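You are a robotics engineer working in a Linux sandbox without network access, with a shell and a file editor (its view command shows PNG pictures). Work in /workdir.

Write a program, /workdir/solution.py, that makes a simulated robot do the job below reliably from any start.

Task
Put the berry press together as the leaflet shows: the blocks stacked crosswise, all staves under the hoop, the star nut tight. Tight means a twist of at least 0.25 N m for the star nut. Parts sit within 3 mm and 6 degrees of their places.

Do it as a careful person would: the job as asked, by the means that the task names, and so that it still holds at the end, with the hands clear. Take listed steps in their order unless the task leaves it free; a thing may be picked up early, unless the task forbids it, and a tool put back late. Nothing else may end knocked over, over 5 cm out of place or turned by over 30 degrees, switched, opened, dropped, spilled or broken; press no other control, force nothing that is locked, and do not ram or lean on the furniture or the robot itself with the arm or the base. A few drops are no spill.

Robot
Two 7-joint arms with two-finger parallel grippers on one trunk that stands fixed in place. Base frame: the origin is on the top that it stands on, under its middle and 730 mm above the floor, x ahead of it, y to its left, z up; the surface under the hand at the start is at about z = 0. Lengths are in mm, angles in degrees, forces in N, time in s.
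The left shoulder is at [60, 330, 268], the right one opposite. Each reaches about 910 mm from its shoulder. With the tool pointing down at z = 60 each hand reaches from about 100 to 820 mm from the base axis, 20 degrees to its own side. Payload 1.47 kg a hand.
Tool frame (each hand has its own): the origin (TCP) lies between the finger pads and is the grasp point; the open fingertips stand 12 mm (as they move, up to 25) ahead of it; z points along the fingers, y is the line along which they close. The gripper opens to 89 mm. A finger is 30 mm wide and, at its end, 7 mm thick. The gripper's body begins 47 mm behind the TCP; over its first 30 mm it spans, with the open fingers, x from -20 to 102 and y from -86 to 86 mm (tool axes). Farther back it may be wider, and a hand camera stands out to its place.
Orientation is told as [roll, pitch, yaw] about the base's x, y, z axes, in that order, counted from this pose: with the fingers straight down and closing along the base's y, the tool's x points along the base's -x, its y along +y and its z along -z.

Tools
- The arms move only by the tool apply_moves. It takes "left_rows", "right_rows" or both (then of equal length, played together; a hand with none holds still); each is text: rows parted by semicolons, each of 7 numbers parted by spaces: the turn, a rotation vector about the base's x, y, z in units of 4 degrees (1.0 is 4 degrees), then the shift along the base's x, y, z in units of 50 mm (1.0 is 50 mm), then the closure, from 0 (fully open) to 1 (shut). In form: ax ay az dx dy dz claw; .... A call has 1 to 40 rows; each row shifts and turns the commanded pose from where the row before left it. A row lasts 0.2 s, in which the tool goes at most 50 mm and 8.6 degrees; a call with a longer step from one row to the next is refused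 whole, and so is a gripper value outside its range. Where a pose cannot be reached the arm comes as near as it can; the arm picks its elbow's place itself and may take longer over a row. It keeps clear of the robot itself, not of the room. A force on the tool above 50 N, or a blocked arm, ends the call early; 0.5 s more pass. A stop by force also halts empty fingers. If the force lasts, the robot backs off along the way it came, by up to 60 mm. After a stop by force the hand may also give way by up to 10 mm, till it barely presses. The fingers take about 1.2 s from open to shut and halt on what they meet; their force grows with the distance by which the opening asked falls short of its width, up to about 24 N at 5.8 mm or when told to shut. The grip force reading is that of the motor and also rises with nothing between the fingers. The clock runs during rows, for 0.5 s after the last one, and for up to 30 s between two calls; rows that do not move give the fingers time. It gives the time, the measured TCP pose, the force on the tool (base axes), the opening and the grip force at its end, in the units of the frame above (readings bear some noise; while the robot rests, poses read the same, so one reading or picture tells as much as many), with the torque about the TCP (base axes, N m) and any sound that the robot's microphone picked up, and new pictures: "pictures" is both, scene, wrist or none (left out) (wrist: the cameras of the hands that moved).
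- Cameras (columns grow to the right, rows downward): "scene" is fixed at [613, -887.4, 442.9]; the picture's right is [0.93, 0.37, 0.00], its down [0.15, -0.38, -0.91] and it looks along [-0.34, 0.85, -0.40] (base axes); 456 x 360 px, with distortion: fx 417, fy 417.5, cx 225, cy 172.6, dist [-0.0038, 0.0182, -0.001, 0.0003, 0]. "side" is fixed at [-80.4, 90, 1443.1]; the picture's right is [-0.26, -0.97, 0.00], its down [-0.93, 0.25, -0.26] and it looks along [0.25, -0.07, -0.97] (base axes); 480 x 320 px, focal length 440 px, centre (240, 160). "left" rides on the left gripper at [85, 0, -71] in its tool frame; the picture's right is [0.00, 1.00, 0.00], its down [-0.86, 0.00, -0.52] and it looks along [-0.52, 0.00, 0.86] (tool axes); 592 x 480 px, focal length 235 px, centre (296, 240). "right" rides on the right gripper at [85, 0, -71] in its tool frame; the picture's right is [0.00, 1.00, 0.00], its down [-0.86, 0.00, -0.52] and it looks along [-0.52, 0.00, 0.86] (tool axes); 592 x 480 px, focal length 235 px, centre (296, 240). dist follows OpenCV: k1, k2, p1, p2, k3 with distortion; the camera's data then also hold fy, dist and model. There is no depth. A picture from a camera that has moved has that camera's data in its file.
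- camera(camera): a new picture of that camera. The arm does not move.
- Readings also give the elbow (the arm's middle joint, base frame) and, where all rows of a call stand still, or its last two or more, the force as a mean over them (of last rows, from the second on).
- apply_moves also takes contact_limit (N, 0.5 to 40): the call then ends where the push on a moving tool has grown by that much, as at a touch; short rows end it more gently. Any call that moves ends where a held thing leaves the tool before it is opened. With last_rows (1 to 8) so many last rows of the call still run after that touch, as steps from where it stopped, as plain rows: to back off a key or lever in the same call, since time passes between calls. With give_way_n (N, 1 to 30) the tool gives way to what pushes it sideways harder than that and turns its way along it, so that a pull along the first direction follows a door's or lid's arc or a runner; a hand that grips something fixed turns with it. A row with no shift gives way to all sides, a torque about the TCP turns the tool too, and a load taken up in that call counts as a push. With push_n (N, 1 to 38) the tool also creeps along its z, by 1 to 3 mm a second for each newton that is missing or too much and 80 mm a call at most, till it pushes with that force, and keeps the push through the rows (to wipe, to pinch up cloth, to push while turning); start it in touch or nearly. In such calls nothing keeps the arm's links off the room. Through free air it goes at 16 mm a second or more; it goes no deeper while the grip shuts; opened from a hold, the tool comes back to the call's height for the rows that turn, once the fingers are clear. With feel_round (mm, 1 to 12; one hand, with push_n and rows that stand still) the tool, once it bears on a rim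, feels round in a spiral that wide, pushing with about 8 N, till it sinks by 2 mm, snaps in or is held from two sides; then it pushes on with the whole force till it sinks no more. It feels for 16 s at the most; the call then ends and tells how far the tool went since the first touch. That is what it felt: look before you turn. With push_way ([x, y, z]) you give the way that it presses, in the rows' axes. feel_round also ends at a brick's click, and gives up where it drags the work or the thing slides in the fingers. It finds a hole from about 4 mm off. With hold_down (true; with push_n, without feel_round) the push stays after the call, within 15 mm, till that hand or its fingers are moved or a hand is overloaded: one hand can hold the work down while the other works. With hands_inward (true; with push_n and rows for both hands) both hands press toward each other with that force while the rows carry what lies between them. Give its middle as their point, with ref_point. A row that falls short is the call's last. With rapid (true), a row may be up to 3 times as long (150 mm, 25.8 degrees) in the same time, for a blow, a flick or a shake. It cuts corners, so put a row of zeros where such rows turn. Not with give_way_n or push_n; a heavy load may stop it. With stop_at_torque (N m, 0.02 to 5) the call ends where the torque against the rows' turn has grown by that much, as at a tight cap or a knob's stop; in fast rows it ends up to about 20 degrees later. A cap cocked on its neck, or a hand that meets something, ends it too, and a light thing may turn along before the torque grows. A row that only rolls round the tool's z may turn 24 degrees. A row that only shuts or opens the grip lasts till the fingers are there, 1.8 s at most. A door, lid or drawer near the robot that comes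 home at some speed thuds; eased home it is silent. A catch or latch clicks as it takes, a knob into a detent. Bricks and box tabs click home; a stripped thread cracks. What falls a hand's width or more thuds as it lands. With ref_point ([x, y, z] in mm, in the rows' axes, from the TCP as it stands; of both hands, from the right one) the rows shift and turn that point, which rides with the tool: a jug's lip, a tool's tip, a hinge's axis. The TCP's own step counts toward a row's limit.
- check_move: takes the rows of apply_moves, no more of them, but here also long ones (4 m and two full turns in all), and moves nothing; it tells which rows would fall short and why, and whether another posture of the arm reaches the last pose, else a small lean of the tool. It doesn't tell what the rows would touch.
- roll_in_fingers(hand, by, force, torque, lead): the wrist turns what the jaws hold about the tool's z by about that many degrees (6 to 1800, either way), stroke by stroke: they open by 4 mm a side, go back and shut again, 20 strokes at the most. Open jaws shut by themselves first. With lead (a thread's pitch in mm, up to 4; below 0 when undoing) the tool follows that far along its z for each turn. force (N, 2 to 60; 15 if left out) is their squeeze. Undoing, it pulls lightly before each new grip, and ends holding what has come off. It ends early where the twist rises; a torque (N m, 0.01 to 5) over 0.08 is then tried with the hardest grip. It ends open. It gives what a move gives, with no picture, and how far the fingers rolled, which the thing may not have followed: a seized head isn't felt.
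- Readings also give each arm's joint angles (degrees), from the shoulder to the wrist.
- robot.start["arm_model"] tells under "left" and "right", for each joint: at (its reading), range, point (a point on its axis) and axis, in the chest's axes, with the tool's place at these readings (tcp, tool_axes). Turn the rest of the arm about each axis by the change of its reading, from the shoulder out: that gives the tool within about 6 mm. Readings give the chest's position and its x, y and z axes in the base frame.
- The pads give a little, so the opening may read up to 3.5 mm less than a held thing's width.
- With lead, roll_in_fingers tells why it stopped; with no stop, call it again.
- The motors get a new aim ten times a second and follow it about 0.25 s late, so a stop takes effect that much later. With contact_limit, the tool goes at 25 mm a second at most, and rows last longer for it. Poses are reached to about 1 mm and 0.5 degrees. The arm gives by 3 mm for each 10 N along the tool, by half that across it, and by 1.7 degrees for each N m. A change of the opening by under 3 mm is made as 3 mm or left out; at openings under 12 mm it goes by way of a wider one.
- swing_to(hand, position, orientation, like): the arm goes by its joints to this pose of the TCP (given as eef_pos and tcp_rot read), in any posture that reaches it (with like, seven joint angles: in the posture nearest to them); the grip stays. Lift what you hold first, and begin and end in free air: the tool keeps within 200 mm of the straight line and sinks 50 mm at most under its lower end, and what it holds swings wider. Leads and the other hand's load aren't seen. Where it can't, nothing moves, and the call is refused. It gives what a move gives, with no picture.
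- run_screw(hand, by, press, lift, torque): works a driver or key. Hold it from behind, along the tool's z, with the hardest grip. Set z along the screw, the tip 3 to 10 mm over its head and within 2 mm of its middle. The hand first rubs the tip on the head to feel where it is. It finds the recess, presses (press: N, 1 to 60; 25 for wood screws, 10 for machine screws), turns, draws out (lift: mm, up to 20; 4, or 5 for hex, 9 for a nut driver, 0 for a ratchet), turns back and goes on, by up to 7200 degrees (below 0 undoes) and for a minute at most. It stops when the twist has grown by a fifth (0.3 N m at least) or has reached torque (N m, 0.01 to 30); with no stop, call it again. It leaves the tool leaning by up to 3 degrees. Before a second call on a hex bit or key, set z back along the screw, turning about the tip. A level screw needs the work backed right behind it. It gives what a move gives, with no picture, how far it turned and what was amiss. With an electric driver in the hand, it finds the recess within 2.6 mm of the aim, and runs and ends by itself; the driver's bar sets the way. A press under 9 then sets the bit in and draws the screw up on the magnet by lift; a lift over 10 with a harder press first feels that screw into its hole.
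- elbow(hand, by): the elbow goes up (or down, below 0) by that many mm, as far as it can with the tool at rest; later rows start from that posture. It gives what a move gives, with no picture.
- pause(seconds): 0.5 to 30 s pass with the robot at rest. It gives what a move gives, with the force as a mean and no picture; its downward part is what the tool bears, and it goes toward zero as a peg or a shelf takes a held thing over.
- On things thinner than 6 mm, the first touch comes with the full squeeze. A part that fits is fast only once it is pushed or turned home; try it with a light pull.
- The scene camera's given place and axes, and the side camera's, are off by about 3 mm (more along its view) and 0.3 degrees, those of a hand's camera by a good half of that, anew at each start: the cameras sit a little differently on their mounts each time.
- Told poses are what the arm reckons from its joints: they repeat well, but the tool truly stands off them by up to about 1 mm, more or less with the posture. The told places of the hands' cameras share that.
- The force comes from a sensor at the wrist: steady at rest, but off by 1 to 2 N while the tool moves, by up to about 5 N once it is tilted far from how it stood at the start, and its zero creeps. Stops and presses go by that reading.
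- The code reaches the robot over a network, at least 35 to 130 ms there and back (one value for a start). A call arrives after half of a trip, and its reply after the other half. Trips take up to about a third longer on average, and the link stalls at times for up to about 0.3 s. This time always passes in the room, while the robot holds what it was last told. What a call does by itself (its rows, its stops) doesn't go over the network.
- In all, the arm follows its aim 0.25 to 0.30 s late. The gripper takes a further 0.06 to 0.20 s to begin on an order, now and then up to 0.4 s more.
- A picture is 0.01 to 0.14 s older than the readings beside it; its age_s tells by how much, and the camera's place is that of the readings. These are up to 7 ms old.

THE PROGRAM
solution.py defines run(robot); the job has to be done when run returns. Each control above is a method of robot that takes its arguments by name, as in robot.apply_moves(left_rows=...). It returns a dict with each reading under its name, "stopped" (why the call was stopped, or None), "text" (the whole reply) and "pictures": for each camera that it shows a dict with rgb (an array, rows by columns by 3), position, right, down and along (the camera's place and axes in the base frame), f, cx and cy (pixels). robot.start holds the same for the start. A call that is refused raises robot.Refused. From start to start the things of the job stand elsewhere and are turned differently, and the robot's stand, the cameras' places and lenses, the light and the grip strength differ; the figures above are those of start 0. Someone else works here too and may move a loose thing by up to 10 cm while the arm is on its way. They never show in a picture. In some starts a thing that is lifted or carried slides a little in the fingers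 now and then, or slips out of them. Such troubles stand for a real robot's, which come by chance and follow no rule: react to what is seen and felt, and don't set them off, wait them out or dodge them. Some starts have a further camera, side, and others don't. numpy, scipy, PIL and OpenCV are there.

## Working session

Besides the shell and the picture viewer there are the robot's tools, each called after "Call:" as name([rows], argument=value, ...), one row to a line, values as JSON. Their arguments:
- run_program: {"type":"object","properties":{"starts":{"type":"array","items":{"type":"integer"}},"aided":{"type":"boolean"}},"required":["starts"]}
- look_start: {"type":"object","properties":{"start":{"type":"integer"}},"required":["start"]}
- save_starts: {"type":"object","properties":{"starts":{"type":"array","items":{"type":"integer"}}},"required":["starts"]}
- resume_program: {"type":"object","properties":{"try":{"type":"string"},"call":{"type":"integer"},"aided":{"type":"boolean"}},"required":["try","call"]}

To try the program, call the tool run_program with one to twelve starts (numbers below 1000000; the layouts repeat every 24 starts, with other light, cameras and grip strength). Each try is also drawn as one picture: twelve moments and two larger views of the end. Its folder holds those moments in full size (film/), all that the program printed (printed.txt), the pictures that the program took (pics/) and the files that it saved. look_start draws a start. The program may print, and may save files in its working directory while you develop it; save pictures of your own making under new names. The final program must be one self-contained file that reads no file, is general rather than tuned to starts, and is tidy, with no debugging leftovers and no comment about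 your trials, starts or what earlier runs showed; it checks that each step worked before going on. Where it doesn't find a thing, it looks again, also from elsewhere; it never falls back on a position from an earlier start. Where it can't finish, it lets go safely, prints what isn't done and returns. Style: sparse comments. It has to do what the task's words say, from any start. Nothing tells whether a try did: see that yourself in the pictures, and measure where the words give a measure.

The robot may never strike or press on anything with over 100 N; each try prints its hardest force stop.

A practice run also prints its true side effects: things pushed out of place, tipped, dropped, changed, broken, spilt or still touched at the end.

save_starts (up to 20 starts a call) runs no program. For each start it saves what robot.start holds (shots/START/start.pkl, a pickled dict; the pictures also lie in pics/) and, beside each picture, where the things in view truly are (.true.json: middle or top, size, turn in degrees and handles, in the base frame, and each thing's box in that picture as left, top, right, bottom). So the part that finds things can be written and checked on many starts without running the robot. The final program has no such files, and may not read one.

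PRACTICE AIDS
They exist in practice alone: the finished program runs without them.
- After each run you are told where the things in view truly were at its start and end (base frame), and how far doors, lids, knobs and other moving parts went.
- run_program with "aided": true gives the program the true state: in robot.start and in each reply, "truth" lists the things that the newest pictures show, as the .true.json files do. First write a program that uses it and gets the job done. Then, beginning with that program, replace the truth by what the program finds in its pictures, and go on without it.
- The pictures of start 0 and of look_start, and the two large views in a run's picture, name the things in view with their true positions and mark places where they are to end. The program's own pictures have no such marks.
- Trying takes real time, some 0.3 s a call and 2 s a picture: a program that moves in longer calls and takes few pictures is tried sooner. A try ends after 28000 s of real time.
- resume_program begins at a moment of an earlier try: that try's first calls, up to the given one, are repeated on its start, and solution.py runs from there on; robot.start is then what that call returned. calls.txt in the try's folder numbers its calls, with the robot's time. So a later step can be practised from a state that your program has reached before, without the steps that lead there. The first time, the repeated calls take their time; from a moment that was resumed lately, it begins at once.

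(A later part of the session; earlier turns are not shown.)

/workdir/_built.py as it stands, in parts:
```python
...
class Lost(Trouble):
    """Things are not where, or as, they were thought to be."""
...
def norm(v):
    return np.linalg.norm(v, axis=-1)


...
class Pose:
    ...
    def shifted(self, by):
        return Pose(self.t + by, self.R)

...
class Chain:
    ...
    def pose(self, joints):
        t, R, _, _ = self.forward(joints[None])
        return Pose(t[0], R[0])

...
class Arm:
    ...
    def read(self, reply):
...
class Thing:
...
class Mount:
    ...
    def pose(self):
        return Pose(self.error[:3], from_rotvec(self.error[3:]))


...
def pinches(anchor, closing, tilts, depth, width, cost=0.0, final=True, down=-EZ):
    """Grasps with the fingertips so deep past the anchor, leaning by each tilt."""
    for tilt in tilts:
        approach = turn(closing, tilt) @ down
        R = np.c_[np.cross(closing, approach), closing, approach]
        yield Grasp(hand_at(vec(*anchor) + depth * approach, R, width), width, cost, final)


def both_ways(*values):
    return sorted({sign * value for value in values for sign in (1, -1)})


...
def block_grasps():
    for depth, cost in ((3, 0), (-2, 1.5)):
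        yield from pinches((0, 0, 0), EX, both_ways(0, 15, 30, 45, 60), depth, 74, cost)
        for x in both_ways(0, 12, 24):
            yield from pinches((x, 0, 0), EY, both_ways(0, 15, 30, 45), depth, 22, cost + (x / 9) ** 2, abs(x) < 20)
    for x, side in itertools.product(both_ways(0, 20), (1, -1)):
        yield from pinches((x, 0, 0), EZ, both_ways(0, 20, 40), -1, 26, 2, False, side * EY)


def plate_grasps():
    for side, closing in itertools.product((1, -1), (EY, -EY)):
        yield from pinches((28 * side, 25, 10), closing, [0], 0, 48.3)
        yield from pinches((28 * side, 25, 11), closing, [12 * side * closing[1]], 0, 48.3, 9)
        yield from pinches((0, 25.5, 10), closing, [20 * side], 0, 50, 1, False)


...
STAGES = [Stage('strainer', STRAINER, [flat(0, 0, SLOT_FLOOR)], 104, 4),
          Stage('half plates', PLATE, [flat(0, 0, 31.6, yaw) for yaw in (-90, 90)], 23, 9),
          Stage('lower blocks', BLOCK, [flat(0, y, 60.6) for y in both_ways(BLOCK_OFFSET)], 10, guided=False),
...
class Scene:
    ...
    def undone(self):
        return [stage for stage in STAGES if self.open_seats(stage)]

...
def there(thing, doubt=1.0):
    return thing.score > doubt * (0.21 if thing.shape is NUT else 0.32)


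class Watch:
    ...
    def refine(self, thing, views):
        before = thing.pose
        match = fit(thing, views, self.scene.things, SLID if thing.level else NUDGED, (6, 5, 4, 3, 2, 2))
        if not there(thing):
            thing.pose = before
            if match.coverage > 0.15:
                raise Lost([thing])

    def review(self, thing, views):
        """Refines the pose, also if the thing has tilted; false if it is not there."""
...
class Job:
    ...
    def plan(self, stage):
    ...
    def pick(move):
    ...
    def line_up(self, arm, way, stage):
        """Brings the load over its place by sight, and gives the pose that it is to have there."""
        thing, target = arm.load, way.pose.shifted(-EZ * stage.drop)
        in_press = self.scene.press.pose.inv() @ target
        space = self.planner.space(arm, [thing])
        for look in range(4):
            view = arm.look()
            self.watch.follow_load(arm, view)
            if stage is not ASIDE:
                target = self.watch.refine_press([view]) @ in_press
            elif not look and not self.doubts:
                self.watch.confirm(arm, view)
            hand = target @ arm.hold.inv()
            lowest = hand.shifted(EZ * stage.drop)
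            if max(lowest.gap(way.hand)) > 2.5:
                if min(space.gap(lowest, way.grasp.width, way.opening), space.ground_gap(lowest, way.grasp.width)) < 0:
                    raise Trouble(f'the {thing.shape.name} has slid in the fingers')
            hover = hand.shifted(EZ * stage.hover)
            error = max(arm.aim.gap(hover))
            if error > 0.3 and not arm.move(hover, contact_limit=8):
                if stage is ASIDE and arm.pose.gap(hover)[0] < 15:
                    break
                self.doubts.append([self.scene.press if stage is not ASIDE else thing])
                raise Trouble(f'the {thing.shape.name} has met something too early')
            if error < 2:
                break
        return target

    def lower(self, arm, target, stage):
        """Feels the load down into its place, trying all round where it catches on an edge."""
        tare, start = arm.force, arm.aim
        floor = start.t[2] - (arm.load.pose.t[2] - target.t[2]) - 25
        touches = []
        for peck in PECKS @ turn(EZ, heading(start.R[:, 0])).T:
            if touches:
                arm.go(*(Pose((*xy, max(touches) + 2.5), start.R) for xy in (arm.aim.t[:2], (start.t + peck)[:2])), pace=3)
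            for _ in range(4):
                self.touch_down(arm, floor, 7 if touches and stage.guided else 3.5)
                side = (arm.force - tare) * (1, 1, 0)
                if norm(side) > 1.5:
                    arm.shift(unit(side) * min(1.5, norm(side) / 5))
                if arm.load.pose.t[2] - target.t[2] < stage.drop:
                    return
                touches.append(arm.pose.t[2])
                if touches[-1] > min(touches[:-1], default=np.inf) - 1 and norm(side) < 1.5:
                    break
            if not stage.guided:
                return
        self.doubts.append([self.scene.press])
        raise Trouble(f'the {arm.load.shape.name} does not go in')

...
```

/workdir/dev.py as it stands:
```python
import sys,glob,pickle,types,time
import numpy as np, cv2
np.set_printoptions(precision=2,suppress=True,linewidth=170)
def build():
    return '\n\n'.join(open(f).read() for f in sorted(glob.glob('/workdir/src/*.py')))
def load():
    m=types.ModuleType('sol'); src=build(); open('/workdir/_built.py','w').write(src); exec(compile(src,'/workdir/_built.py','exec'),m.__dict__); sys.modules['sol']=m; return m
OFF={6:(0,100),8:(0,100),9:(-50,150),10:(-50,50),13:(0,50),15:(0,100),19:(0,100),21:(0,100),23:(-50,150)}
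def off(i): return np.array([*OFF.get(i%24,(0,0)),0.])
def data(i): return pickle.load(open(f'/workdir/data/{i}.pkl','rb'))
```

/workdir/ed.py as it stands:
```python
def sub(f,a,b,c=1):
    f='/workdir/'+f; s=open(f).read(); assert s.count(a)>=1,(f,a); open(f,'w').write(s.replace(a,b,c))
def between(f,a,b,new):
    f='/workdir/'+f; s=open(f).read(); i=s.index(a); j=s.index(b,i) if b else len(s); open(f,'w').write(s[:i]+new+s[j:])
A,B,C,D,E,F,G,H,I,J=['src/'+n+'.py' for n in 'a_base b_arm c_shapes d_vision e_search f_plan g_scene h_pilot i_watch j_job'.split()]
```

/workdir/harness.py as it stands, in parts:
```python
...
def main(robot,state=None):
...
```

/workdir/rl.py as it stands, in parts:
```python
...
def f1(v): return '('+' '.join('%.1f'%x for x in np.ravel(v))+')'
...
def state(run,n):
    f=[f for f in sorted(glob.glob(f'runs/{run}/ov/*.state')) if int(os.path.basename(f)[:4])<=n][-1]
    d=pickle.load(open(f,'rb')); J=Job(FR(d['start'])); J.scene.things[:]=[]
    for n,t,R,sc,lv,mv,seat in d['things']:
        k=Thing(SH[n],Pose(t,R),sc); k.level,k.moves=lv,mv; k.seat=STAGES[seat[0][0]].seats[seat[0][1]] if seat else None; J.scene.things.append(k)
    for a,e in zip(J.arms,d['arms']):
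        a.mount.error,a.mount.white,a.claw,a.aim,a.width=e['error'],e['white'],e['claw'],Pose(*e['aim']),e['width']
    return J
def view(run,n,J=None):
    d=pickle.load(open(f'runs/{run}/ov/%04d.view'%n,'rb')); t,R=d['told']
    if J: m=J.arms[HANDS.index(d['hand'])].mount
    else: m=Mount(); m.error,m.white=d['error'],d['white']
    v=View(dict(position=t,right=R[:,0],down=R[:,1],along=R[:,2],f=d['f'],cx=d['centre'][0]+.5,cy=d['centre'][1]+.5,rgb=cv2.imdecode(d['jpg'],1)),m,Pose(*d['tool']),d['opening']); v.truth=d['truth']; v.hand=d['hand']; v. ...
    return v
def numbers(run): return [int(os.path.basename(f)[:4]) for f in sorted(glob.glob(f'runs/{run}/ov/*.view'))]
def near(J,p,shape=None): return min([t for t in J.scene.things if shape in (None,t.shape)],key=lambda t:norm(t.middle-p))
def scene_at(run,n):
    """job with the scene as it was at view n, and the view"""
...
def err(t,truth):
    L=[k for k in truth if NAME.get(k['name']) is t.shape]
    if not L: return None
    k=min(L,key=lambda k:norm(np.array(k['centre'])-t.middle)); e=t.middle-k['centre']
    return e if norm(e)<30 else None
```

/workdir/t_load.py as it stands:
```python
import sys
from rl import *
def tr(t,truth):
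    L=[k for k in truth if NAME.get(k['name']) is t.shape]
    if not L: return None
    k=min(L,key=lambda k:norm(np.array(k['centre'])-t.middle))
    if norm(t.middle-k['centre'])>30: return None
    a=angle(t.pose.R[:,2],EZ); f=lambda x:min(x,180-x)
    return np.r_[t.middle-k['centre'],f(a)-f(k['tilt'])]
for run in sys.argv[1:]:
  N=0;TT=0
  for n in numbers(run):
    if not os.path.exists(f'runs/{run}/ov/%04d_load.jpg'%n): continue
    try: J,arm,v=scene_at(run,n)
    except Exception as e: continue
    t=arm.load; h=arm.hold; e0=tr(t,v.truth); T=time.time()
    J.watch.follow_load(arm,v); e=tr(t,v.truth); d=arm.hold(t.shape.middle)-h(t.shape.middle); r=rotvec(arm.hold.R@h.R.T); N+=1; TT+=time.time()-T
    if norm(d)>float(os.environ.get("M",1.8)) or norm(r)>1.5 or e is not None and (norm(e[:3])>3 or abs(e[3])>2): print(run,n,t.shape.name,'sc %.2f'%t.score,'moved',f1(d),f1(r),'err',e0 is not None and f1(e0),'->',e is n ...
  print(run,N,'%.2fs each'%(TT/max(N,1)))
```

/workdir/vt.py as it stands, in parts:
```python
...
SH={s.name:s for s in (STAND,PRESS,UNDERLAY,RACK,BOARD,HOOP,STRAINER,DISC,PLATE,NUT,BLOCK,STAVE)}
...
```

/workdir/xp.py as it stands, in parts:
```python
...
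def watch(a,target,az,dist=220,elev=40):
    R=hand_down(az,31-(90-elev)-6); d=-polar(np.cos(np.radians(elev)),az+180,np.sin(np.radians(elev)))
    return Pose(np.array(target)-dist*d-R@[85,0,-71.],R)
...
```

```bash
cd /workdir; cp -r src /tmp/src_ctx7; grep -h -A14 "PLAN half plates.*final" runs/03*/log.txt >/dev/null; for f in runs/0{27,28,29,3}*/log.txt; do awk '/PLAN half plates/ {p=1; t=$NF} /PLAN lower/ {p=0} p&&/LOWER/ {printf "%s/%s/%s ", t, $6, $8}' $f; echo -n "| "; done; echo; python3 - <<'E'
from ed import *
sub(F,"""    for x, side in itertools.product(both_ways(0, 20), (1, -1)):
        yield from pinches((x, 0, 0), EZ, both_ways(0, 20, 40), -1, 26, 2, False, side * EY)
""","""    for x, side in itertools.product(both_ways(0, 20), (1, -1)):
        yield from pinches((x, 0, 0), EZ, both_ways(0, 20, 40), -1, 26, 2, False, side * EY)
        yield from pinches((x, -9 * side, 0), EZ, both_ways(40), 0, 26, 6, False, side * EY)
""")
sub(J,"""                self.doubts.append([self.scene.press if stage is not ASIDE else thing])
""","""                self.doubts.append([thing] + [self.scene.press] * (stage is not ASIDE))
""")
sub(J,"""        self.doubts.append([self.scene.press])
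        raise""","""        self.doubts.append([self.scene.press, arm.load])
        raise""")
E
cat > /tmp/a.py <<'E'
import sys,re; sys.path.insert(0,'/workdir')
from rl import *
for run,n in (('033_start21',310),('033_start22',271)):
    J=state(run,n); st=J.scene.undone()[0]; T=time.time(); m=J.plan(st)
    print(run,n,m.arm.name,f1(m.thing.middle),f1(m.pick.hand.t),f1(m.pick.hand.R[:,2]),m.pick.gap,m.pick.opening,m.pick.cost,m.pick.grasp.cost,f1(m.pick.grasp.pose.t),f1(m.put.pose.t),time.time()-T)
E
python3 /tmp/a.py
```

```text
12/1/0.7 0/1/6.1 | 0/1/2.6 0/1/7.3 | 0/1/1.5 0/1/6.7 | 0/1/1.6 0/1/6.8 | 0/1/2.5 0/1/6.4 | 12/1/0.8 0/1/6.9 | | 0/1/1.8 0/1/6.3 | 0/1/1.6 0/1/6.4 | 0/1/-1.1 12/1/1.7 | 0/1/2.6 0/2/10.2 12/1/8.4 | 0/1/2.2 12/1/7.7 | 0/1/1.7 0/1/7.0 | 0/1/2.8 0/1/-0.7 0/1/5.8 | 0/1/2.3 12/1/7.7 | 0/1/2.4 12/1/8.7 | 0/1/2.4 12/8/2.8 | 0/1/2.7 0/1/6.9 | 0/1/3.0 0/1/7.7 | 0/1/1.8 0/1/6.9 | 0/1/2.1 0/1/6.5 | 
033_start21 310 left (154.4 287.6 11.0) (157.2 251.8 39.0) (-0.0 0.6 -0.8) 4.1290927 48 20.285343326021554 6 (36.0 28.0 0.0) (224.9 284.7 18.9) 2.783566951751709
033_start22 271 right (210.8 -472.3 58.0) (221.0 -470.0 104.1) (-0.5 -0.1 -0.9) 30.0 34 4.0658783614025005 2 (-10.5 0.0 46.1) (225.2 65.2 58.0) 2.486860990524292awk: fatal: cannot open file `runs/029*/log.txt' for reading: No such file or directory
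```

```bash
cd /workdir; python3 - <<'E'
from ed import *
sub(G,"for yaw in (-90, 90)], 23, 9)","for yaw in (-90, 90)], 23, 10.3)")
sub(F,"(28 * side, 25, 11), closing, [12","(28 * side, 25, 11.4), closing, [12")
E
cat solution.py; cat > solution.py <<'E'
exec(open('/workdir/harness.py').read())
ST['limit']=7
ST['noroll']=True
def run(robot): main(robot)
E
```

```text
exec(open('/workdir/harness.py').read())
ST['limit']=7
def run(robot): main(robot)
```

Call:
run_program(starts=[11,12,13,14], aided=true)

```text
start 11: the program ran to its end; ended at 1081 s after 635 calls; force stops 0; side effects: press nut is still touched; picture: runs/034_start11/film.png
truly, at the start (base frame, mm): round strainer middle [360.0, 110.0, 18.0], turned -90.0 degrees; half pressing plate middle [388.0, 231.0, 16.0], turned 3.0 degrees; half pressing plate middle [297.0, 318.0, 16.0], turned 175.0 degrees; press block middle [130.0, 218.0, 13.0], turned -119.0 degrees; press block middle [163.0, 43.0, 19.0], turned -149.0 degrees; press block middle [200.0, -211.0, 21.0], turned -158.0 degrees; press block middle [191.0, -396.0, 21.0], turned -21.0 degrees; red thrust disc middle [379.0, -272.0, 13.0], turned -101.0 degrees; basket stave middle [533.0, 26.0, 50.0], turned -110.0 degrees; basket stave middle [470.0, 139.0, 58.0], turned -90.0 degrees; basket stave middle [542.0, 235.0, 50.0], turned -173.0 degrees; basket stave middle [536.0, 340.0, 50.0], turned -118.0 degrees; basket stave middle [534.0, 187.0, 50.0], turned 74.0 degrees; basket stave middle [493.0, -48.0, 58.0], turned -145.0 degrees; basket stave middle [561.0, -264.0, 11.0], turned -84.0 degrees; basket stave middle [470.0, -343.0, 58.0], turned -90.0 degrees
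truly, at the end (base frame, mm): round strainer middle [341.0, -75.0, 46.0], turned 134.0 degrees; half pressing plate middle [366.0, -76.0, 48.0], turned -91.0 degrees; half pressing plate middle [315.0, -76.0, 48.0], turned 90.0 degrees; press block middle [318.0, -75.0, 95.0], turned -90.0 degrees; press block middle [340.0, -96.0, 69.0], turned 180.0 degrees; press block middle [340.0, -54.0, 69.0], turned 180.0 degrees; press block middle [361.0, -75.0, 95.0], turned -90.0 degrees; red thrust disc middle [340.0, -75.0, 113.0], turned -87.0 degrees; basket stave middle [392.0, -37.0, 86.0], turned -54.0 degrees; basket stave middle [359.0, -14.0, 86.0], turned -18.0 degrees; basket stave middle [404.0, -75.0, 86.0], turned 90.0 degrees; basket stave middle [275.0, -75.0, 86.0], turned 90.0 degrees; basket stave middle [288.0, -112.0, 86.0], turned 126.0 degrees; basket stave middle [391.0, -113.0, 86.0], turned -125.0 degrees; basket stave middle [320.0, -14.0, 86.0], turned 18.0 degrees; basket stave middle [359.0, -136.0, 86.0], turned 18.0 degrees
ABORT nut engaged

start 12: the program ran to its end; ended at 1121 s after 673 calls; force stops 0; side effects: press nut is still touched; picture: runs/034_start12/film.png
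truly, at the start (base frame, mm): round strainer middle [360.0, 110.0, 18.0], turned -90.0 degrees; half pressing plate middle [391.0, 260.0, 16.0], turned -90.0 degrees; half pressing plate middle [306.0, 260.0, 16.0], turned -90.0 degrees; press block middle [67.0, 195.0, 13.0], turned -15.0 degrees; press block middle [182.0, 105.0, 21.0], turned -62.0 degrees; press block middle [120.0, -158.0, 13.0], turned -155.0 degrees; press block middle [249.0, -309.0, 21.0], turned -173.0 degrees; red thrust disc middle [390.0, -245.0, 13.0], turned -90.0 degrees; basket stave middle [506.0, 133.0, 58.0], turned -80.0 degrees; basket stave middle [561.0, 7.0, 14.0], turned 94.0 degrees; basket stave middle [470.0, 193.0, 58.0], turned -90.0 degrees; basket stave middle [506.0, 315.0, 58.0], turned -158.0 degrees; basket stave middle [543.0, 255.0, 50.0], turned 115.0 degrees; basket stave middle [459.0, -53.0, 58.0], turned -95.0 degrees; basket stave middle [501.0, -136.0, 58.0], turned 100.0 degrees; basket stave middle [470.0, -343.0, 58.0], turned -90.0 degrees
truly, at the end (base frame, mm): round strainer middle [340.0, -74.0, 46.0], turned 127.0 degrees; half pressing plate middle [315.0, -75.0, 48.0], turned 89.0 degrees; half pressing plate middle [366.0, -74.0, 48.0], turned -90.0 degrees; press block middle [360.0, -75.0, 95.0], turned 91.0 degrees; press block middle [341.0, -96.0, 69.0], turned 0.0 degrees; press block middle [341.0, -56.0, 69.0], turned -180.0 degrees; press block middle [319.0, -74.0, 95.0], turned 90.0 degrees; red thrust disc middle [340.0, -74.0, 113.0], turned -60.0 degrees; basket stave middle [392.0, -37.0, 86.0], turned -54.0 degrees; basket stave middle [276.0, -75.0, 86.0], turned -90.0 degrees; basket stave middle [288.0, -112.0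, 86.0], turned -54.0 degrees; basket stave middle [404.0, -74.0, 86.0], turned 90.0 degrees; basket stave middle [360.0, -13.0, 86.0], turned 162.0 degrees; basket stave middle [359.0, -135.0, 86.0], turned -162.0 degrees; basket stave middle [391.0, -112.0, 86.0], turned 54.0 degrees; basket stave middle [288.0, -37.0, 86.0], turned 54.0 degrees
ABORT nut engaged

start 13: the program ran to its end; ended at 1129 s after 642 calls; force stops 0; side effects: press nut is still touched; picture: runs/034_start13/film.png
truly, at the start (base frame, mm): round strainer middle [360.0, 160.0, 18.0], turned -90.0 degrees; half pressing plate middle [427.0, 406.0, 14.0], turned -180.0 degrees; half pressing plate middle [300.0, 293.0, 16.0], turned -94.0 degrees; press block middle [154.0, 246.0, 18.0], turned 160.0 degrees; press block middle [69.0, 101.0, 13.0], turned -140.0 degrees; press block middle [194.0, -259.0, 21.0], turned 22.0 degrees; press block middle [193.0, -345.0, 21.0], turned 8.0 degrees; red thrust disc middle [407.0, -210.0, 13.0], turned 32.0 degrees; basket stave middle [441.0, 98.0, 58.0], turned -159.0 degrees; basket stave middle [489.0, 5.0, 58.0], turned 95.0 degrees; basket stave middle [508.0, 382.0, 58.0], turned 128.0 degrees; basket stave middle [618.0, 197.0, 50.0], turned -177.0 degrees; basket stave middle [428.0, 260.0, 58.0], turned 168.0 degrees; basket stave middle [498.0, -239.0, 58.0], turned 73.0 degrees; basket stave middle [470.0, -239.0, 58.0], turned -90.0 degrees; basket stave middle [302.0, -276.0, 58.0], turned -118.0 degrees
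truly, at the end (base frame, mm): round strainer middle [340.0, -25.0, 46.0], turned 127.0 degrees; half pressing plate middle [366.0, -25.0, 48.0], turned -89.0 degrees; half pressing plate middle [315.0, -25.0, 48.0], turned 91.0 degrees; press block middle [361.0, -23.0, 95.0], turned -90.0 degrees; press block middle [341.0, -46.0, 69.0], turned 180.0 degrees; press block middle [341.0, -4.0, 69.0], turned 180.0 degrees; press block middle [318.0, -24.0, 95.0], turned -90.0 degrees; red thrust disc middle [341.0, -24.0, 113.0], turned 15.0 degrees; basket stave middle [404.0, -25.0, 86.0], turned 90.0 degrees; basket stave middle [360.0, 36.0, 86.0], turned 162.0 degrees; basket stave middle [288.0, -63.0, 86.0], turned 126.0 degrees; basket stave middle [392.0, 13.0, 86.0], turned 125.0 degrees; basket stave middle [276.0, -25.0, 86.0], turned 89.0 degrees; basket stave middle [289.0, 13.0, 86.0], turned -127.0 degrees; basket stave middle [359.0, -86.0, 86.0], turned -162.0 degrees; basket stave middle [320.0, -86.0, 86.0], turned -18.0 degrees
ABORT nut engaged

start 14: the program ran to its end; ended at 1524 s after 890 calls; force stops 0; side effects: press nut is still touched; picture: runs/034_start14/film.png
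truly, at the start (base frame, mm): round strainer middle [360.0, 110.0, 18.0], turned -90.0 degrees; half pressing plate middle [391.0, 260.0, 16.0], turned -90.0 degrees; half pressing plate middle [295.0, 309.0, 16.0], turned -72.0 degrees; press block middle [158.0, 283.0, 18.0], turned -120.0 degrees; press block middle [162.0, 2.0, 18.0], turned 147.0 degrees; press block middle [113.0, -155.0, 13.0], turned 23.0 degrees; press block middle [191.0, -372.0, 21.0], turned 176.0 degrees; red thrust disc middle [419.0, -270.0, 13.0], turned -82.0 degrees; basket stave middle [553.0, 9.0, 35.0], turned 25.0 degrees; basket stave middle [540.0, 86.0, 50.0], turned -87.0 degrees; basket stave middle [504.0, 186.0, 58.0], turned 37.0 degrees; basket stave middle [514.0, 351.0, 50.0], turned 149.0 degrees; basket stave middle [545.0, 265.0, 50.0], turned 99.0 degrees; basket stave middle [464.0, -2.0, 58.0], turned -97.0 degrees; basket stave middle [560.0, -284.0, 16.0], turned 9.0 degrees; basket stave middle [503.0, -327.0, 58.0], turned 64.0 degrees
truly, at the end (base frame, mm): round strainer middle [340.0, -75.0, 46.0], turned 127.0 degrees; half pressing plate middle [366.0, -74.0, 48.0], turned -89.0 degrees; half pressing plate middle [315.0, -74.0, 48.0], turned 90.0 degrees; press block middle [319.0, -74.0, 95.0], turned -90.0 degrees; press block middle [340.0, -54.0, 69.0], turned -180.0 degrees; press block middle [340.0, -96.0, 69.0], turned -180.0 degrees; press block middle [361.0, -74.0, 95.0], turned 90.0 degrees; red thrust disc middle [340.0, -75.0, 113.0], turned -37.0 degrees; basket stave middle [404.0, -75.0, 86.0], turned -90.0 degrees; basket stave middle [359.0, -14.0, 86.0], turned -18.0 degrees; basket stave middle [276.0, -75.0, 86.0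], turned -91.0 degrees; basket stave middle [288.0, -112.0, 86.0], turned 126.0 degrees; basket stave middle [392.0, -37.0, 86.0], turned 126.0 degrees; basket stave middle [288.0, -37.0, 86.0], turned -126.0 degrees; basket stave middle [320.0, -136.0, 86.0], turned 163.0 degrees; basket stave middle [360.0, -136.0, 86.0], turned 18.0 degrees
ABORT nut engaged
```

```bash
cd /workdir; ./brief 034_start11 034_start12 034_start13 034_start14 | cut -c1-190; git status 2>/dev/null | head -3; diff -r src /tmp/src_ctx7 | head -40
```

```text
== 034_start11
 100   123  165 SURVEY  ['(0.4 0.1 -1.5 1.6 -0.7 0.7)', '(-2.6 0.6 -1.0 0.1 -1.8 2.4)'] missing []
 134   228  253 TROUBLE the right hand did not get through
 135   229  254 FIND [array([386.56, 229.67, 157.6 ])]
 165   252  276 SURVEY  ['(0.4 0.1 -1.5 1.6 -0.7 0.7)', '(-2.6 0.6 -1.0 0.1 -1.8 2.4)'] missing []
 230   372  409    REFUSED swing_to it found no way there; nothing moved
 232   374  411    REFUSED swing_to it found no way there; nothing moved
 234   376  413    REFUSED swing_to it found no way there; nothing moved
 236   378  414    REFUSED swing_to it found no way there; nothing moved
 238   381  416    REFUSED swing_to it found no way there; nothing moved
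 238   381  416 TROUBLE no clear way for the right arm
 241   388  423    REFUSED swing_to it found no way there; nothing moved
 243   390  424    REFUSED swing_to it found no way there; nothing moved
 245   392  426    REFUSED swing_to it found no way there; nothing moved
 247   395  428    REFUSED swing_to it found no way there; nothing moved
 249   396  429    REFUSED swing_to it found no way there; nothing moved
 249   396  429 TROUBLE no clear way for the left arm
 290   468  513 PLAN upper blocks 1.0s block (190.1 -396.8 21.0) y-20.7 t0.0 sc0.77L right ASIDE to (224.8 94.4 20.9) gap 13.7 28.4 cost 4.9 1.8 4.4 w 22 op 44 34 tilt 29 30
 492   824 1014   LOWER  calls 4 height -0.3 side (0.8 1.1)
 635  1081 1432 ABORT nut engaged
 635  1081 1432 END undone [] robot time 1334
== 034_start12
 100   119  163 SURVEY  ['(-0.5 -0.2 0.7 -0.3 2.4 0.7)', '(-0.4 -2.7 -0.0 -0.1 -0.1 -0.2)'] missing []
 153   257  292    SOUND ['thud']
 153   257  292 TROUBLE the right hand did not get through
 154   258  293 FIND [array([306.22, 260.77, 175.38])]
 177   275  311 SURVEY  ['(-0.5 -0.2 0.7 -0.3 2.4 0.7)', '(-0.4 -2.7 -0.0 -0.1 -0.1 -0.2)'] missing []
 220   351  402    REFUSED swing_to it found no way there; nothing moved
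 222   353  403    REFUSED swing_to it found no way there; nothing moved
 224   355  405    REFUSED swing_to it found no way there; nothing moved
 226   358  407    REFUSED swing_to it found no way there; nothing moved
 228   360  408    REFUSED swing_to it found no way there; nothing moved
 228   360  408 TROUBLE no clear way for the left arm
 240   389  434    REFUSED swing_to it found no way there; nothing moved
 266   430  481 AUDIT 4
 287   468  531 PLAN upper blocks 2.3s block (249.5 -307.4 20.8) y6.6 t0.0 sc0.68L left ASIDE to (235.0 96.2 21.2) gap 9.6 27.4 cost 3.3 0.0 2.7 w 22 op 37 34 tilt 0 0
 390   635  769   CHECK stave (393.6 -37.8 86.2) y127.6 t0.2 sc0.40L seated (2.1 1.7) ERR(1.6 -0.8 0.2) true y-54.0 t0 
 448   737  910   CHECK stave (288.9 -112.6 86.2) y129.4 t0.1 sc0.51L seated (0.8 3.3) ERR(0.9 -0.6 0.2) true y-54.0 t0 
 522   861 1089 AUDIT 5
 551   914 1176 TROUBLE the left hand did not get through
 552   914 1177 FIND [array([560.06,  10.38, 134.39])]
 567   931 1194 SURVEY  ['(-0.5 -0.2 0.7 -0.3 2.4 0.7)', '(-0.4 -2.7 -0.0 -0.1 -0.1 -0.2)'] missing []
 617  1023 1320 TROUBLE the right hand did not get through
 618  1024 1321 FIND [array([ 336.66, -442.55,   85.88])]
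 636  1045 1341 SURVEY  ['(-0.5 -0.2 0.7 -0.3 2.4 0.7)', '(-0.4 -2.7 -0.0 -0.1 -0.1 -0.2)'] missing []
 673  1120 1488 ABORT nut engaged
 673  1120 1488 END undone [] robot time 1386
== 034_start13
 100   120  164 SURVEY  ['(-0.6 0.2 1.7 3.2 -0.4 2.2)', '(-1.9 0.9 -3.8 3.6 0.7 -1.5)'] missing []
 185   322  363 PLAN lower blocks 4.2s block (194.1 -257.9 20.9) y21.8 t0.0 sc0.78L left ASIDE to (275.6 165.2 21.0) gap 8.9 30.0 cost 4.7 0.0 2.2 w 22 op 44 34 tilt 15 15
 225   398  451 PLAN upper blocks 5.4s block (154.4 246.0 17.6) y159.6 t172.8 sc0.78 right ASIDE to (225.7 245.3 21.0) gap 6.5 30.0 cost 9.6 1.5 4.6 w 22 op 44 34 tilt 23 30
 230   412  460 TROUBLE the block is out of reach this way
 230   412  463 PLAN upper blocks 2.8s block (154.4 246.0 17.6) y159.6 t7.2 sc0.78 left ASIDE to (225.7 245.3 21.0) gap 13.1 22.2 cost 10.8 1.8 8.3 w 22 op 44 34 tilt 38 45
 270   489  546 PLAN upper blocks 1.4s block (193.0 -344.0 20.9) y8.0 t0.0 sc0.72L right ASIDE to (225.6 145.3 21.0) gap 8.1 23.8 cost 10.2 0.0 4.4 w 22 op 44 34 tilt 30 30
 293   528  594    REFUSED swing_to it found no way there; nothing moved
 323   580  663 TROUBLE could not make out or take hold of: thrust disc
 323   580  663 FIND [array([ 406.96, -209.06,   12.63])]
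 349   601  684   GONE ['thrust disc (407.0 -209.1 12.6) y-165.0 t0.0 sc0.84L']
 349   601  685 SURVEY  ['(-0.6 0.2 1.7 3.2 -0.4 2.2)', '(-1.9 0.9 -3.8 3.6 0.7 -1.5)'] missing []
 642  1129 1527 ABORT nut engaged
 642  1129 1527 END undone [] robot time 1421
== 034_start14
  99   129  168 SURVEY  ['(1.5 0.2 4.6 1.1 1.0 -0.6)', '(-2.1 0.8 4.8 -1.3 0.4 -2.2)'] missing []
 187   329  370    REFUSED swing_to it found no way there; nothing moved
 189   332  372    REFUSED swing_to it found no way there; nothing moved
 191   335  374    REFUSED swing_to it found no way there; nothing moved
 193   337  375    REFUSED swing_to it found no way there; nothing moved
 195   340  377    REFUSED swing_to it found no way there; nothing moved
 195   340  377 TROUBLE no clear way for the left arm
 206   364  399    REFUSED swing_to it found no way there; nothing moved
 216   383  426 PLAN upper blocks 1.5s block (190.9 -371.7 21.0) y-4.4 t0.0 sc0.75L right ASIDE to (224.9 94.8 21.0) gap 12.2 23.8 cost 7.2 0.0 4.4 w 22 op 44 34 tilt 30 30
 259   457  523 PLAN upper blocks 3.1s block (158.0 282.6 16.8) y-119.8 t171.2 sc0.68 left ASIDE to (224.8 284.8 21.0) gap 7.5 10.7 cost 15.4 1.5 9.1 w 74 op 89.0 86 tilt 37 45
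 343   607  720   CHECK stave (360.2 -135.1 86.8) y-165.3 t0.1 sc0.48L seated (1.0 3.2) ERR(0.2 0.9 0.8) true y18.0 t0 
 362   640  767   CHECK stave (392.6 -110.5 86.7) y-128.9 t0.2 sc0.48L seated (2.1 2.9)  
 487   863 1198   LOWER the stave does not go in calls 32 height 17.2 side (2.3 -1.7)
 487   863 1198 TROUBLE the stave does not go in
 488   864 1203   REPLAN put 0
 499   881 1241 FIND [array([328.35, -74.54,  75.65]), array([225.2 ,  64.37,  58.01])]
 543   928 1290 AUDIT 5
 543   928 1290 SURVEY  ['(1.5 0.2 4.6 1.1 1.0 -0.6)', '(-2.1 0.8 4.8 -1.3 0.4 -2.2)'] missing []
 593  1020 1414 TROUBLE could not make out or take hold of: stave
 593  1020 1414 FIND [array([366.04, 104.56,  57.95])]
 618  1049 1440   GONE ['stave (366.0 104.6 58.0) y89.9 t0.0 sc0.27L']
 618  1049 1443 SURVEY  ['(1.5 0.2 4.6 1.1 1.0 -0.6)', '(-2.1 0.8 4.8 -1.3 0.4 -2.2)'] missing []
 705  1208 1783   LOWER the stave does not go in calls 28 height 14.3 side (-0.8 -2.7)
 705  1208 1783 TROUBLE the stave does not go in
 706  1208 1787   REPLAN put 0
 717  1228 1824 FIND [array([328.44, -75.52,  75.65]), array([226.55,  63.45,  58.01])]
 761  1285 1874 AUDIT 5
 761  1285 1875 SURVEY  ['(1.5 0.2 4.6 1.1 1.0 -0.6)', '(-2.1 0.8 4.8 -1.3 0.4 -2.2)'] missing []
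 792  1345 1952    SOUND ['thud']
 792  1345 1952 TROUBLE the right arm was stopped on its way
 793  1346 1953 FIND [array([224.59,  64.57, 217.33])]
 809  1366 1976 SURVEY  ['(1.5 0.2 4.6 1.1 1.0 -0.6)', '(-2.1 0.8 4.8 -1.3 0.4 -2.2)'] missing []
 890  1524 2227 ABORT nut engaged
 890  1524 2227 END undone [] robot time 2114
diff -r src/f_plan.py /tmp/src_ctx7/f_plan.py
40d39
<         yield from pinches((x, -9 * side, 0), EZ, both_ways(40), 0, 26, 6, False, side * EY)
46c45
<         yield from pinches((28 * side, 25, 11.4), closing, [12 * side * closing[1]], 0, 48.3, 9)
---
>         yield from pinches((28 * side, 25, 11), closing, [12 * side * closing[1]], 0, 48.3, 9)
diff -r src/g_scene.py /tmp/src_ctx7/g_scene.py
24c24
<           Stage('half plates', PLATE, [flat(0, 0, 31.6, yaw) for yaw in (-90, 90)], 23, 10.3),
---
>           Stage('half plates', PLATE, [flat(0, 0, 31.6, yaw) for yaw in (-90, 90)], 23, 9),
diff -r src/j_job.py /tmp/src_ctx7/j_job.py
175c175
<                 self.doubts.append([thing] + [self.scene.press] * (stage is not ASIDE))
---
>                 self.doubts.append([self.scene.press if stage is not ASIDE else thing])
201c201
<         self.doubts.append([self.scene.press, arm.load])
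---
>         self.doubts.append([self.scene.press])
```

```bash
cd /workdir; ./lg 034_start11 128 136 all | cut -c1-170 | grep -v "CHECK [lr]"; echo; ./lg 034_start12 546 553 all | cut -c1-170| grep -v "CHECK [lr]"; ./lg 034_start12 612 618 all | cut -c1-170| grep -v "CHECK [lr]"; echo; ./lg 034_start14 425 460  | cut -c1-170;  ./lg 034_start14 655 680 | cut -c1-170
```

```text
 130   220  245       . apply r (360.9 228.0 90.9) (0.0 0.1 3.2) F (0.0 0.1 0.2) op 70.0 j7 -120 
 131   220  245    refine half plate (387.4 229.8 15.5) y3.5 t0.0 sc0.67L moved (-0.4 -0.4 -0.0) 0.4 ERR(-0.6 -1.2 -0.5) true y3.0 t0 
 132   224  247       . apply r (360.2 227.2 40.0) (-0.1 0.1 3.6) F (0.2 0.2 0.1) op 70.0 j7 -121 
 133   226  250       . apply r (360.4 227.4 40.5) (-0.1 0.1 3.6) F (0.0 -0.1 0.3) op 47.2 j7 -121 
 134   228  253       . apply r (359.4 226.8 183.0) (0.1 0.0 3.6) F (0.0 0.1 -0.2) op 0.0 j7 -120 stopped in row 11 (right hand): the held thing left the tool
 134   228  253 TROUBLE the right hand did not get through
 135   229  254       . apply r (359.5 227.1 182.5) (0.2 -0.1 3.6) F (-0.1 0.2 0.1) op 0.0 j7 -120 
 135   229  254 FIND [array([386.56, 229.67, 157.6 ])]
 136   230  254       . apply r (359.2 227.1 193.0) (0.2 -0.1 3.6) F (0.0 0.0 -0.1) op 0.0 j7 -120 

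 547   907 1166       . apply l (545.9 10.4 83.0) (2.5 8.5 -175.2) F (0.5 0.4 -0.7) op 53.2 j7 42 
 548   907 1167    refine stave (560.7 8.1 13.4) y-85.8 t98.6 sc0.71 moved (-0.1 -0.2 -0.0) 0.4 ERR(-0.3 1.1 -0.6) true y94.0 t81 
 549   910 1169       . apply l (545.7 8.0 33.0) (2.5 8.5 -175.2) F (0.7 0.0 -0.2) op 53.2 j7 43 
 550   911 1172       . apply l (545.7 8.1 32.9) (2.5 8.5 -175.2) F (0.7 0.1 -0.3) op 30.8 j7 43 
 551   914 1176       . apply l (545.0 10.2 153.7) (2.5 8.4 -175.2) F (0.3 0.0 -0.4) op 0.0 j7 42 stopped in row 10 (left hand): the held thing left the tool
 551   914 1176 TROUBLE the left hand did not get through
 552   914 1177       . apply l (545.1 10.1 153.9) (2.6 8.5 -175.2) F (0.8 0.3 -0.2) op 0.0 j7 42 
 552   914 1177 FIND [array([560.06,  10.38, 134.39])]
 553   916 1178       . apply l (545.1 10.6 195.2) (2.6 8.5 -175.3) F (0.0 -0.1 -0.1) op 0.0 j7 41 
 613  1017 1309       . apply r (386.1 -398.2 84.8) (0.0 -0.2 132.2) F (0.3 0.4 0.1) op 46.1 j7 36 
 614  1017 1310    refine hoop (337.1 -442.9 17.3) y-47.8 t0.0 sc0.84L moved (-0.0 -0.2 0.6) 0.0  
 615  1020 1312       . apply r (386.1 -398.5 35.1) (0.0 -0.2 132.2) F (-0.1 0.0 0.1) op 46.1 j7 36 
 616  1021 1316       . apply r (386.2 -398.5 35.1) (-0.1 -0.2 132.2) F (-0.2 -0.3 0.0) op 21.9 j7 35 
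 617  1023 1320       . apply r (385.6 -398.3 103.5) (0.0 -0.1 132.2) F (-0.2 0.2 -0.2) op 0.0 j7 36 stopped in row 7 (right hand): the held thing left the tool
 617  1023 1320 TROUBLE the right hand did not get through
 618  1024 1321       . apply r (385.6 -398.3 103.6) (0.0 -0.2 132.2) F (0.1 0.3 -0.2) op 0.0 j7 36 
 618  1024 1321 FIND [array([ 336.66, -442.55,   85.88])]

 426   759  926    refine stave (504.3 186.3 57.9) y-140.5 t0.0 sc0.42L moved (0.5 0.3 -0.0) 1.1 ERR(0.3 0.3 -0.1) true y37.0 t0 
 432   770  942    load stave (276.6 -76.9 217.9) y90.0 t0.0 sc0.48L in hand (0.1 -0.3 0.3) (0.0 -0.0 -0.2) ERR(0.6 0.1 -1.1) true y-90.0 t0
 434   775  948    load stave (275.8 -75.5 107.2) y90.4 t0.1 sc0.44L in hand (-0.1 -0.4 0.1) (0.0 0.0 -0.3) ERR(0.8 -0.5 -0.8) true y-90.0 t0
 436   780  959   LOWER  calls 1 height -1.1 side (0.0 0.0)
 439   784  967    refine stave (276.9 -76.4 86.4) y88.9 t0.1 sc0.52L moved (0.4 -0.6 -0.0) 1.2 ERR(0.9 -1.4 0.4) true y-90.0 t0 True
 439   784  967   CHECK stave (276.9 -76.4 86.4) y88.9 t0.1 sc0.52L seated (1.3 1.2) ERR(0.9 -1.4 0.4) true y-90.0 t0 
 439   784  967 PLAN staves 0.2s stave (464.0 -1.8 57.9) y83.5 t0.0 sc0.70L right final to (288.2 -37.8 91.2) gap 21.3 6.7 cost 0.7 0.0 0.6 w 12 op 34 24 tilt 0 0
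 446   796  977    refine stave (463.8 -1.7 57.9) y-96.0 t0.0 sc0.65L moved (-0.1 0.1 0.0) 0.4 ERR(-0.2 0.3 -0.1) true y-97.0 t0 
 452   806  992    load stave (288.4 -37.3 217.4) y-125.2 t0.2 sc0.49L in hand (0.7 -0.7 0.4) (0.0 -0.1 -0.5) ERR(0.4 1.7 3.4) true y-126.0 t1
 454   811 1000    load stave (290.0 -35.2 106.2) y-126.1 t1.8 sc0.55L in hand (2.5 0.1 1.7) (0.0 1.8 0.0) ERR(2.0 3.8 1.2) true y-127.0 t1
 655  1121 1551    load stave (365.8 105.0 71.2) y-150.0 t0.3 sc0.42L in hand (-0.2 0.1 -0.4) (-0.0 -0.0 0.2) ERR(-0.2 -0.0 0.2) true y-150.0 t173
 658  1126 1562   LOWER  calls 2 height 1.1 side (0.0 0.0)
 661  1129 1571    refine stave (365.7 105.0 58.0) y-150.4 t0.0 sc0.53L moved (0.8 0.3 -0.0) 0.4 ERR(5.7 3.0 -0.0) true y-150.0 t180 True
 661  1129 1571   CHECK stave (365.7 105.0 58.0) y-150.4 t0.0 sc0.53L aside  ERR(5.7 3.0 -0.0) true y-150.0 t180 
 661  1129 1571 PLAN staves 0.2s stave (365.7 105.0 58.0) y-150.4 t0.0 sc0.53L left final to (320.4 -135.9 91.2) gap 30.0 5.9 cost 0.8 0.0 1.2 w 12 op 34 24 tilt 0 0
 668  1139 1579    refine stave (365.5 104.7 58.0) y-150.6 t0.0 sc0.38L moved (-0.2 -0.3 0.0) 0.2 ERR(5.5 2.7 -0.0) true y-150.0 t180 
 674  1148 1592    load stave (319.9 -136.3 217.5) y162.2 t0.2 sc0.31L in hand (-0.2 -0.1 -0.1) (-0.0 0.0 -0.1) ERR(5.9 -2.3 0.5) true y162.0 t179
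 676  1154 1600    load stave (320.3 -136.1 106.8) y162.0 t0.2 sc0.27L in hand (0.0 0.4 0.0) (-0.0 0.0 0.3) ERR(5.3 -2.1 -0.2) true y162.0 t179
```

```bash
cd /workdir; cat > t_refine.py <<'E'
import sys,re
from rl import *
out=[]
for run in sys.argv[1:]:
    N=numbers(run)
    for l in open(f'runs/{run}/log.txt'):
        m=re.match(r'\s*(\d+)\s+\d+\s+\d+\s+refine (.+?) \(([^)]*)\)',l)
        if not m or l.rstrip().endswith('True'): continue
        n=int(m[1])
        if n-2 not in N or n not in N: continue
        J,arm,v=scene_at(run,n); vs=[view(run,n-2,J),v]
        t=near(J,vec(*map(float,m[3].split())),SH[m[2]]); p=t.pose
        try: J.watch.refine(t,vs)
        except Lost: print(run,n,t.shape.name,'lost',err(t,v.truth)); continue
        e=err(t,v.truth); 
        old=vec(*map(float,m[3].split()))
        if norm(t.middle-old)>1.5 or e is not None and norm(e)>3: print(run,n,t.shape.name,'sc %.2f'%t.score,'vs logged',f1(t.middle-old),'err',e is not None and f1(e),flush=True)
        out.append(t.score)
print(len(out))
E
python3 t_refine.py 034_start14 033_start15 033_start16 2>&1 | tail -30
```

```text
034_start14 593 stave lost [ 0.04 18.56 -0.05]
034_start14 668 stave sc 0.38 vs logged (-0.0 -0.0 -0.0) err (5.5 2.7 -0.0)
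033_start15 608 stave sc 0.45 vs logged (0.0 -0.0 -0.0) err (4.7 5.4 -0.1)
033_start15 700 stave sc 0.40 vs logged (0.0 -0.0 -0.0) err (3.3 6.5 -0.1)
80
```

```bash
cd /workdir; python3 - <<'E'
from ed import *
between(I,"    def refine(self, thing, views):","    def review(",'''    def refine(self, thing, views):
        """Refines the pose, also from a little nearer and farther, which looks much the same."""
        others, sideways = self.others(thing), np.cross(views[-1].tool.R[:, 1], EZ)
        matches = [fit(Thing(thing.shape, thing.pose.shifted(by * sideways)), views, others, SLID if thing.level else NUDGED, (6, 5, 4, 3, 2, 2))
                   for by in (0, -7, 7)]
        best = max(matches, key=lambda match: match.thing.score + 0.05 * (match is matches[0]))
        thing.score = best.thing.score
        if there(thing):
            thing.pose = best.thing.pose
        elif best.coverage > 0.15:
            raise Lost([thing])

''')
E
cat par.sh; (python3 t_refine.py 034_start14 033_start15 033_start16 034_start11 032_start10 032_start8 033_start3 > /tmp/r1.txt 2>&1 &  python3 t_refine.py 034_start12 034_start13 033_start4 033_start22 033_start21 032_start9 031_start7 > /tmp/r2.txt 2>&1; wait); cat /tmp/r1.txt /tmp/r2.txt
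```

```text
export OMP_NUM_THREADS=1 OPENBLAS_NUM_THREADS=1
p=$1; shift; a=(); b=(); k=0
for x in "$@"; do if (( k%2 )); then b+=($x); else a+=($x); fi; k=$((k+1)); done
python $p ${a[@]} > v/o1.txt 2>&1 & python $p ${b[@]} > v/o2.txt 2>&1; wait; cat v/o1.txt v/o2.txt
034_start14 593 stave sc 0.41 vs logged (0.1 -9.3 -0.0) err (0.1 9.3 -0.0)
034_start14 668 stave sc 0.47 vs logged (-4.4 -2.4 -0.0) err (1.1 0.3 -0.0)
033_start15 608 stave sc 0.60 vs logged (-2.7 -4.9 -0.0) err (2.0 0.5 -0.1)
033_start15 700 stave sc 0.53 vs logged (-3.1 -5.3 -0.0) err (0.2 1.2 -0.1)
033_start3 391 stave sc 0.58 vs logged (0.0 -0.0 0.0) err (-3.0 0.5 -0.1)
033_start3 567 stave sc 0.76 vs logged (0.0 0.0 -0.0) err (-3.3 1.3 -0.6)
033_start3 587 stave sc 0.77 vs logged (0.0 0.0 -0.0) err (-3.6 0.4 0.2)
033_start3 606 stave sc 0.56 vs logged (-0.0 -0.0 0.0) err (-2.7 1.4 0.1)
033_start3 645 star nut lost None
192
033_start4 195 block lost None
033_start21 181 block lost None
169
```

```bash
cd /workdir; python3 - <<'E'
from ed import *
sub(I,"""        best = max(matches, key=lambda match: match.thing.score + 0.05 * (match is matches[0]))
""","""        best = max(matches, key=lambda match: max(0.45, match.thing.score + 0.05) if match is matches[0] else match.thing.score)
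""")
E
./lg 034_start14 560 594 | cut -c1-170; ./lg 034_start14 636 662 | cut -c1-170; M=3 ./par.sh t_load.py 034_start1{1,2,3,4} 033_start{3,4,15,16,21,22} 032_start{8,9,10} 031_start{7,9} | grep -E "stave|each" | cut -c1-170
```

```text
 562   962 1339    refine stave (289.0 -35.6 86.6) y-126.2 t0.2 sc0.48L moved (0.4 0.7 0.0) 0.3 ERR(1.0 1.4 0.6) true y-126.0 t0 True
 562   962 1339   CHECK stave (289.0 -35.6 86.6) y-126.2 t0.2 sc0.48L seated (1.8 0.3) ERR(1.0 1.4 0.6) true y-126.0 t0 
 562   962 1339 PLAN staves 0.6s stave (552.7 8.5 34.9) y-158.9 t65.4 sc0.70 left ASIDE to (364.9 104.9 58.0) gap 17.6 30.0 cost 5.3 3.0 9.1 w 12 op 34 24 tilt 13 60
 569   977 1352    refine stave (552.4 7.6 34.9) y20.6 t65.4 sc0.57 moved (-0.4 -0.9 -0.0) 0.6 ERR(-0.6 -0.4 -0.1) true y26.0 t66 
 575   990 1373    load stave (365.1 106.9 218.1) y-89.8 t0.1 sc0.44 in hand (0.4 -0.2 -2.2) (-0.0 -0.0 -0.0) ERR(0.1 14.9 4.1) true y-89.0 t1
 577   998 1384    load stave (364.9 102.5 61.5) y-90.0 t3.4 sc0.42 in hand (6.5 0.0 6.3) (0.0 -3.5 0.1) ERR(-0.1 12.5 -4.5) true y-89.0 t1
 579   999 1387    load stave (365.0 108.4 66.1) y-90.0 t6.1 sc0.29 in hand (5.5 0.1 -1.3) (-0.0 6.1 0.3) ERR(0.0 16.4 -7.9) true y-89.0 t2
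 581  1000 1390    load stave (364.7 104.8 69.9) y-90.0 t0.1 sc0.23 in hand (0.2 -0.1 0.2) (0.0 0.0 -0.2) ERR(-0.3 15.8 -10.1) true y-90.0 t4
 583  1006 1398   LOWER  calls 1 height -9.1 side (0.0 0.0)
 586  1009 1405    refine stave (366.0 104.6 58.0) y-90.1 t0.0 sc0.31L moved (0.5 -0.3 -0.0) 0.1 ERR(0.0 18.6 -0.0) true y-90.0 t0 True
 586  1009 1405   CHECK stave (366.0 104.6 58.0) y-90.1 t0.0 sc0.31L aside  ERR(0.0 18.6 -0.0) true y-90.0 t0 
 586  1009 1405 PLAN staves 0.1s stave (366.0 104.6 58.0) y-90.1 t0.0 sc0.31L left final to (404.2 -74.8 91.2) gap 30.0 5.7 cost 0.7 0.0 1.2 w 12 op 34 24 tilt 0 0
 593  1020 1414    refine stave (366.0 104.6 58.0) y89.9 t0.0 sc0.27L moved (0.0 0.0 0.0) 0.0 ERR(0.0 18.6 -0.0) true y-90.0 t0 could not make out or take hold of: stave
 593  1020 1414 TROUBLE could not make out or take hold of: stave
 593  1020 1414 FIND [array([366.04, 104.56,  57.95])]
 637  1088 1507    refine stave (404.0 -74.3 86.4) y-91.9 t0.1 sc0.47L moved (-0.6 0.6 0.0) 2.0 ERR(-0.0 0.7 0.4) true y-90.0 t0 True
 637  1088 1508   CHECK stave (404.0 -74.3 86.4) y-91.9 t0.1 sc0.47L seated (0.6 2.0) ERR(-0.0 0.7 0.4) true y-90.0 t0 
 637  1088 1508 PLAN staves 0.3s stave (560.4 -283.8 15.3) y20.6 t90.0 sc0.76L left ASIDE to (364.9 104.9 58.0) gap 16.5 25.8 cost 6.4 3.0 6.2 w 12 op 34 24 tilt 45 45
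 644  1102 1521    refine stave (559.7 -284.6 15.3) y21.9 t90.0 sc0.70L moved (-0.6 -0.8 -0.0) 0.0 ERR(-0.3 -0.6 -0.7) true y9.0 t90 
 651  1113 1537    load stave (365.1 105.1 217.7) y-150.3 t0.3 sc0.37L in hand (0.8 0.4 0.2) (-0.0 0.0 0.4) ERR(0.1 0.1 0.7) true y-150.0 t180
 653  1120 1548    load stave (364.2 103.8 69.3) y-149.7 t6.9 sc0.48L in hand (-0.1 -0.1 1.3) (0.0 6.8 -0.2) ERR(-0.8 -1.2 -0.7) true y-150.0 t180
 655  1121 1551    load stave (365.8 105.0 71.2) y-150.0 t0.3 sc0.42L in hand (-0.2 0.1 -0.4) (-0.0 -0.0 0.2) ERR(-0.2 -0.0 0.2) true y-150.0 t173
 658  1126 1562   LOWER  calls 2 height 1.1 side (0.0 0.0)
 661  1129 1571    refine stave (365.7 105.0 58.0) y-150.4 t0.0 sc0.53L moved (0.8 0.3 -0.0) 0.4 ERR(5.7 3.0 -0.0) true y-150.0 t180 True
 661  1129 1571   CHECK stave (365.7 105.0 58.0) y-150.4 t0.0 sc0.53L aside  ERR(5.7 3.0 -0.0) true y-150.0 t180 
 661  1129 1571 PLAN staves 0.2s stave (365.7 105.0 58.0) y-150.4 t0.0 sc0.53L left final to (320.4 -135.9 91.2) gap 30.0 5.9 cost 0.8 0.0 1.2 w 12 op 34 24 tilt 0 0bash: ./par.sh: Permission denied
```

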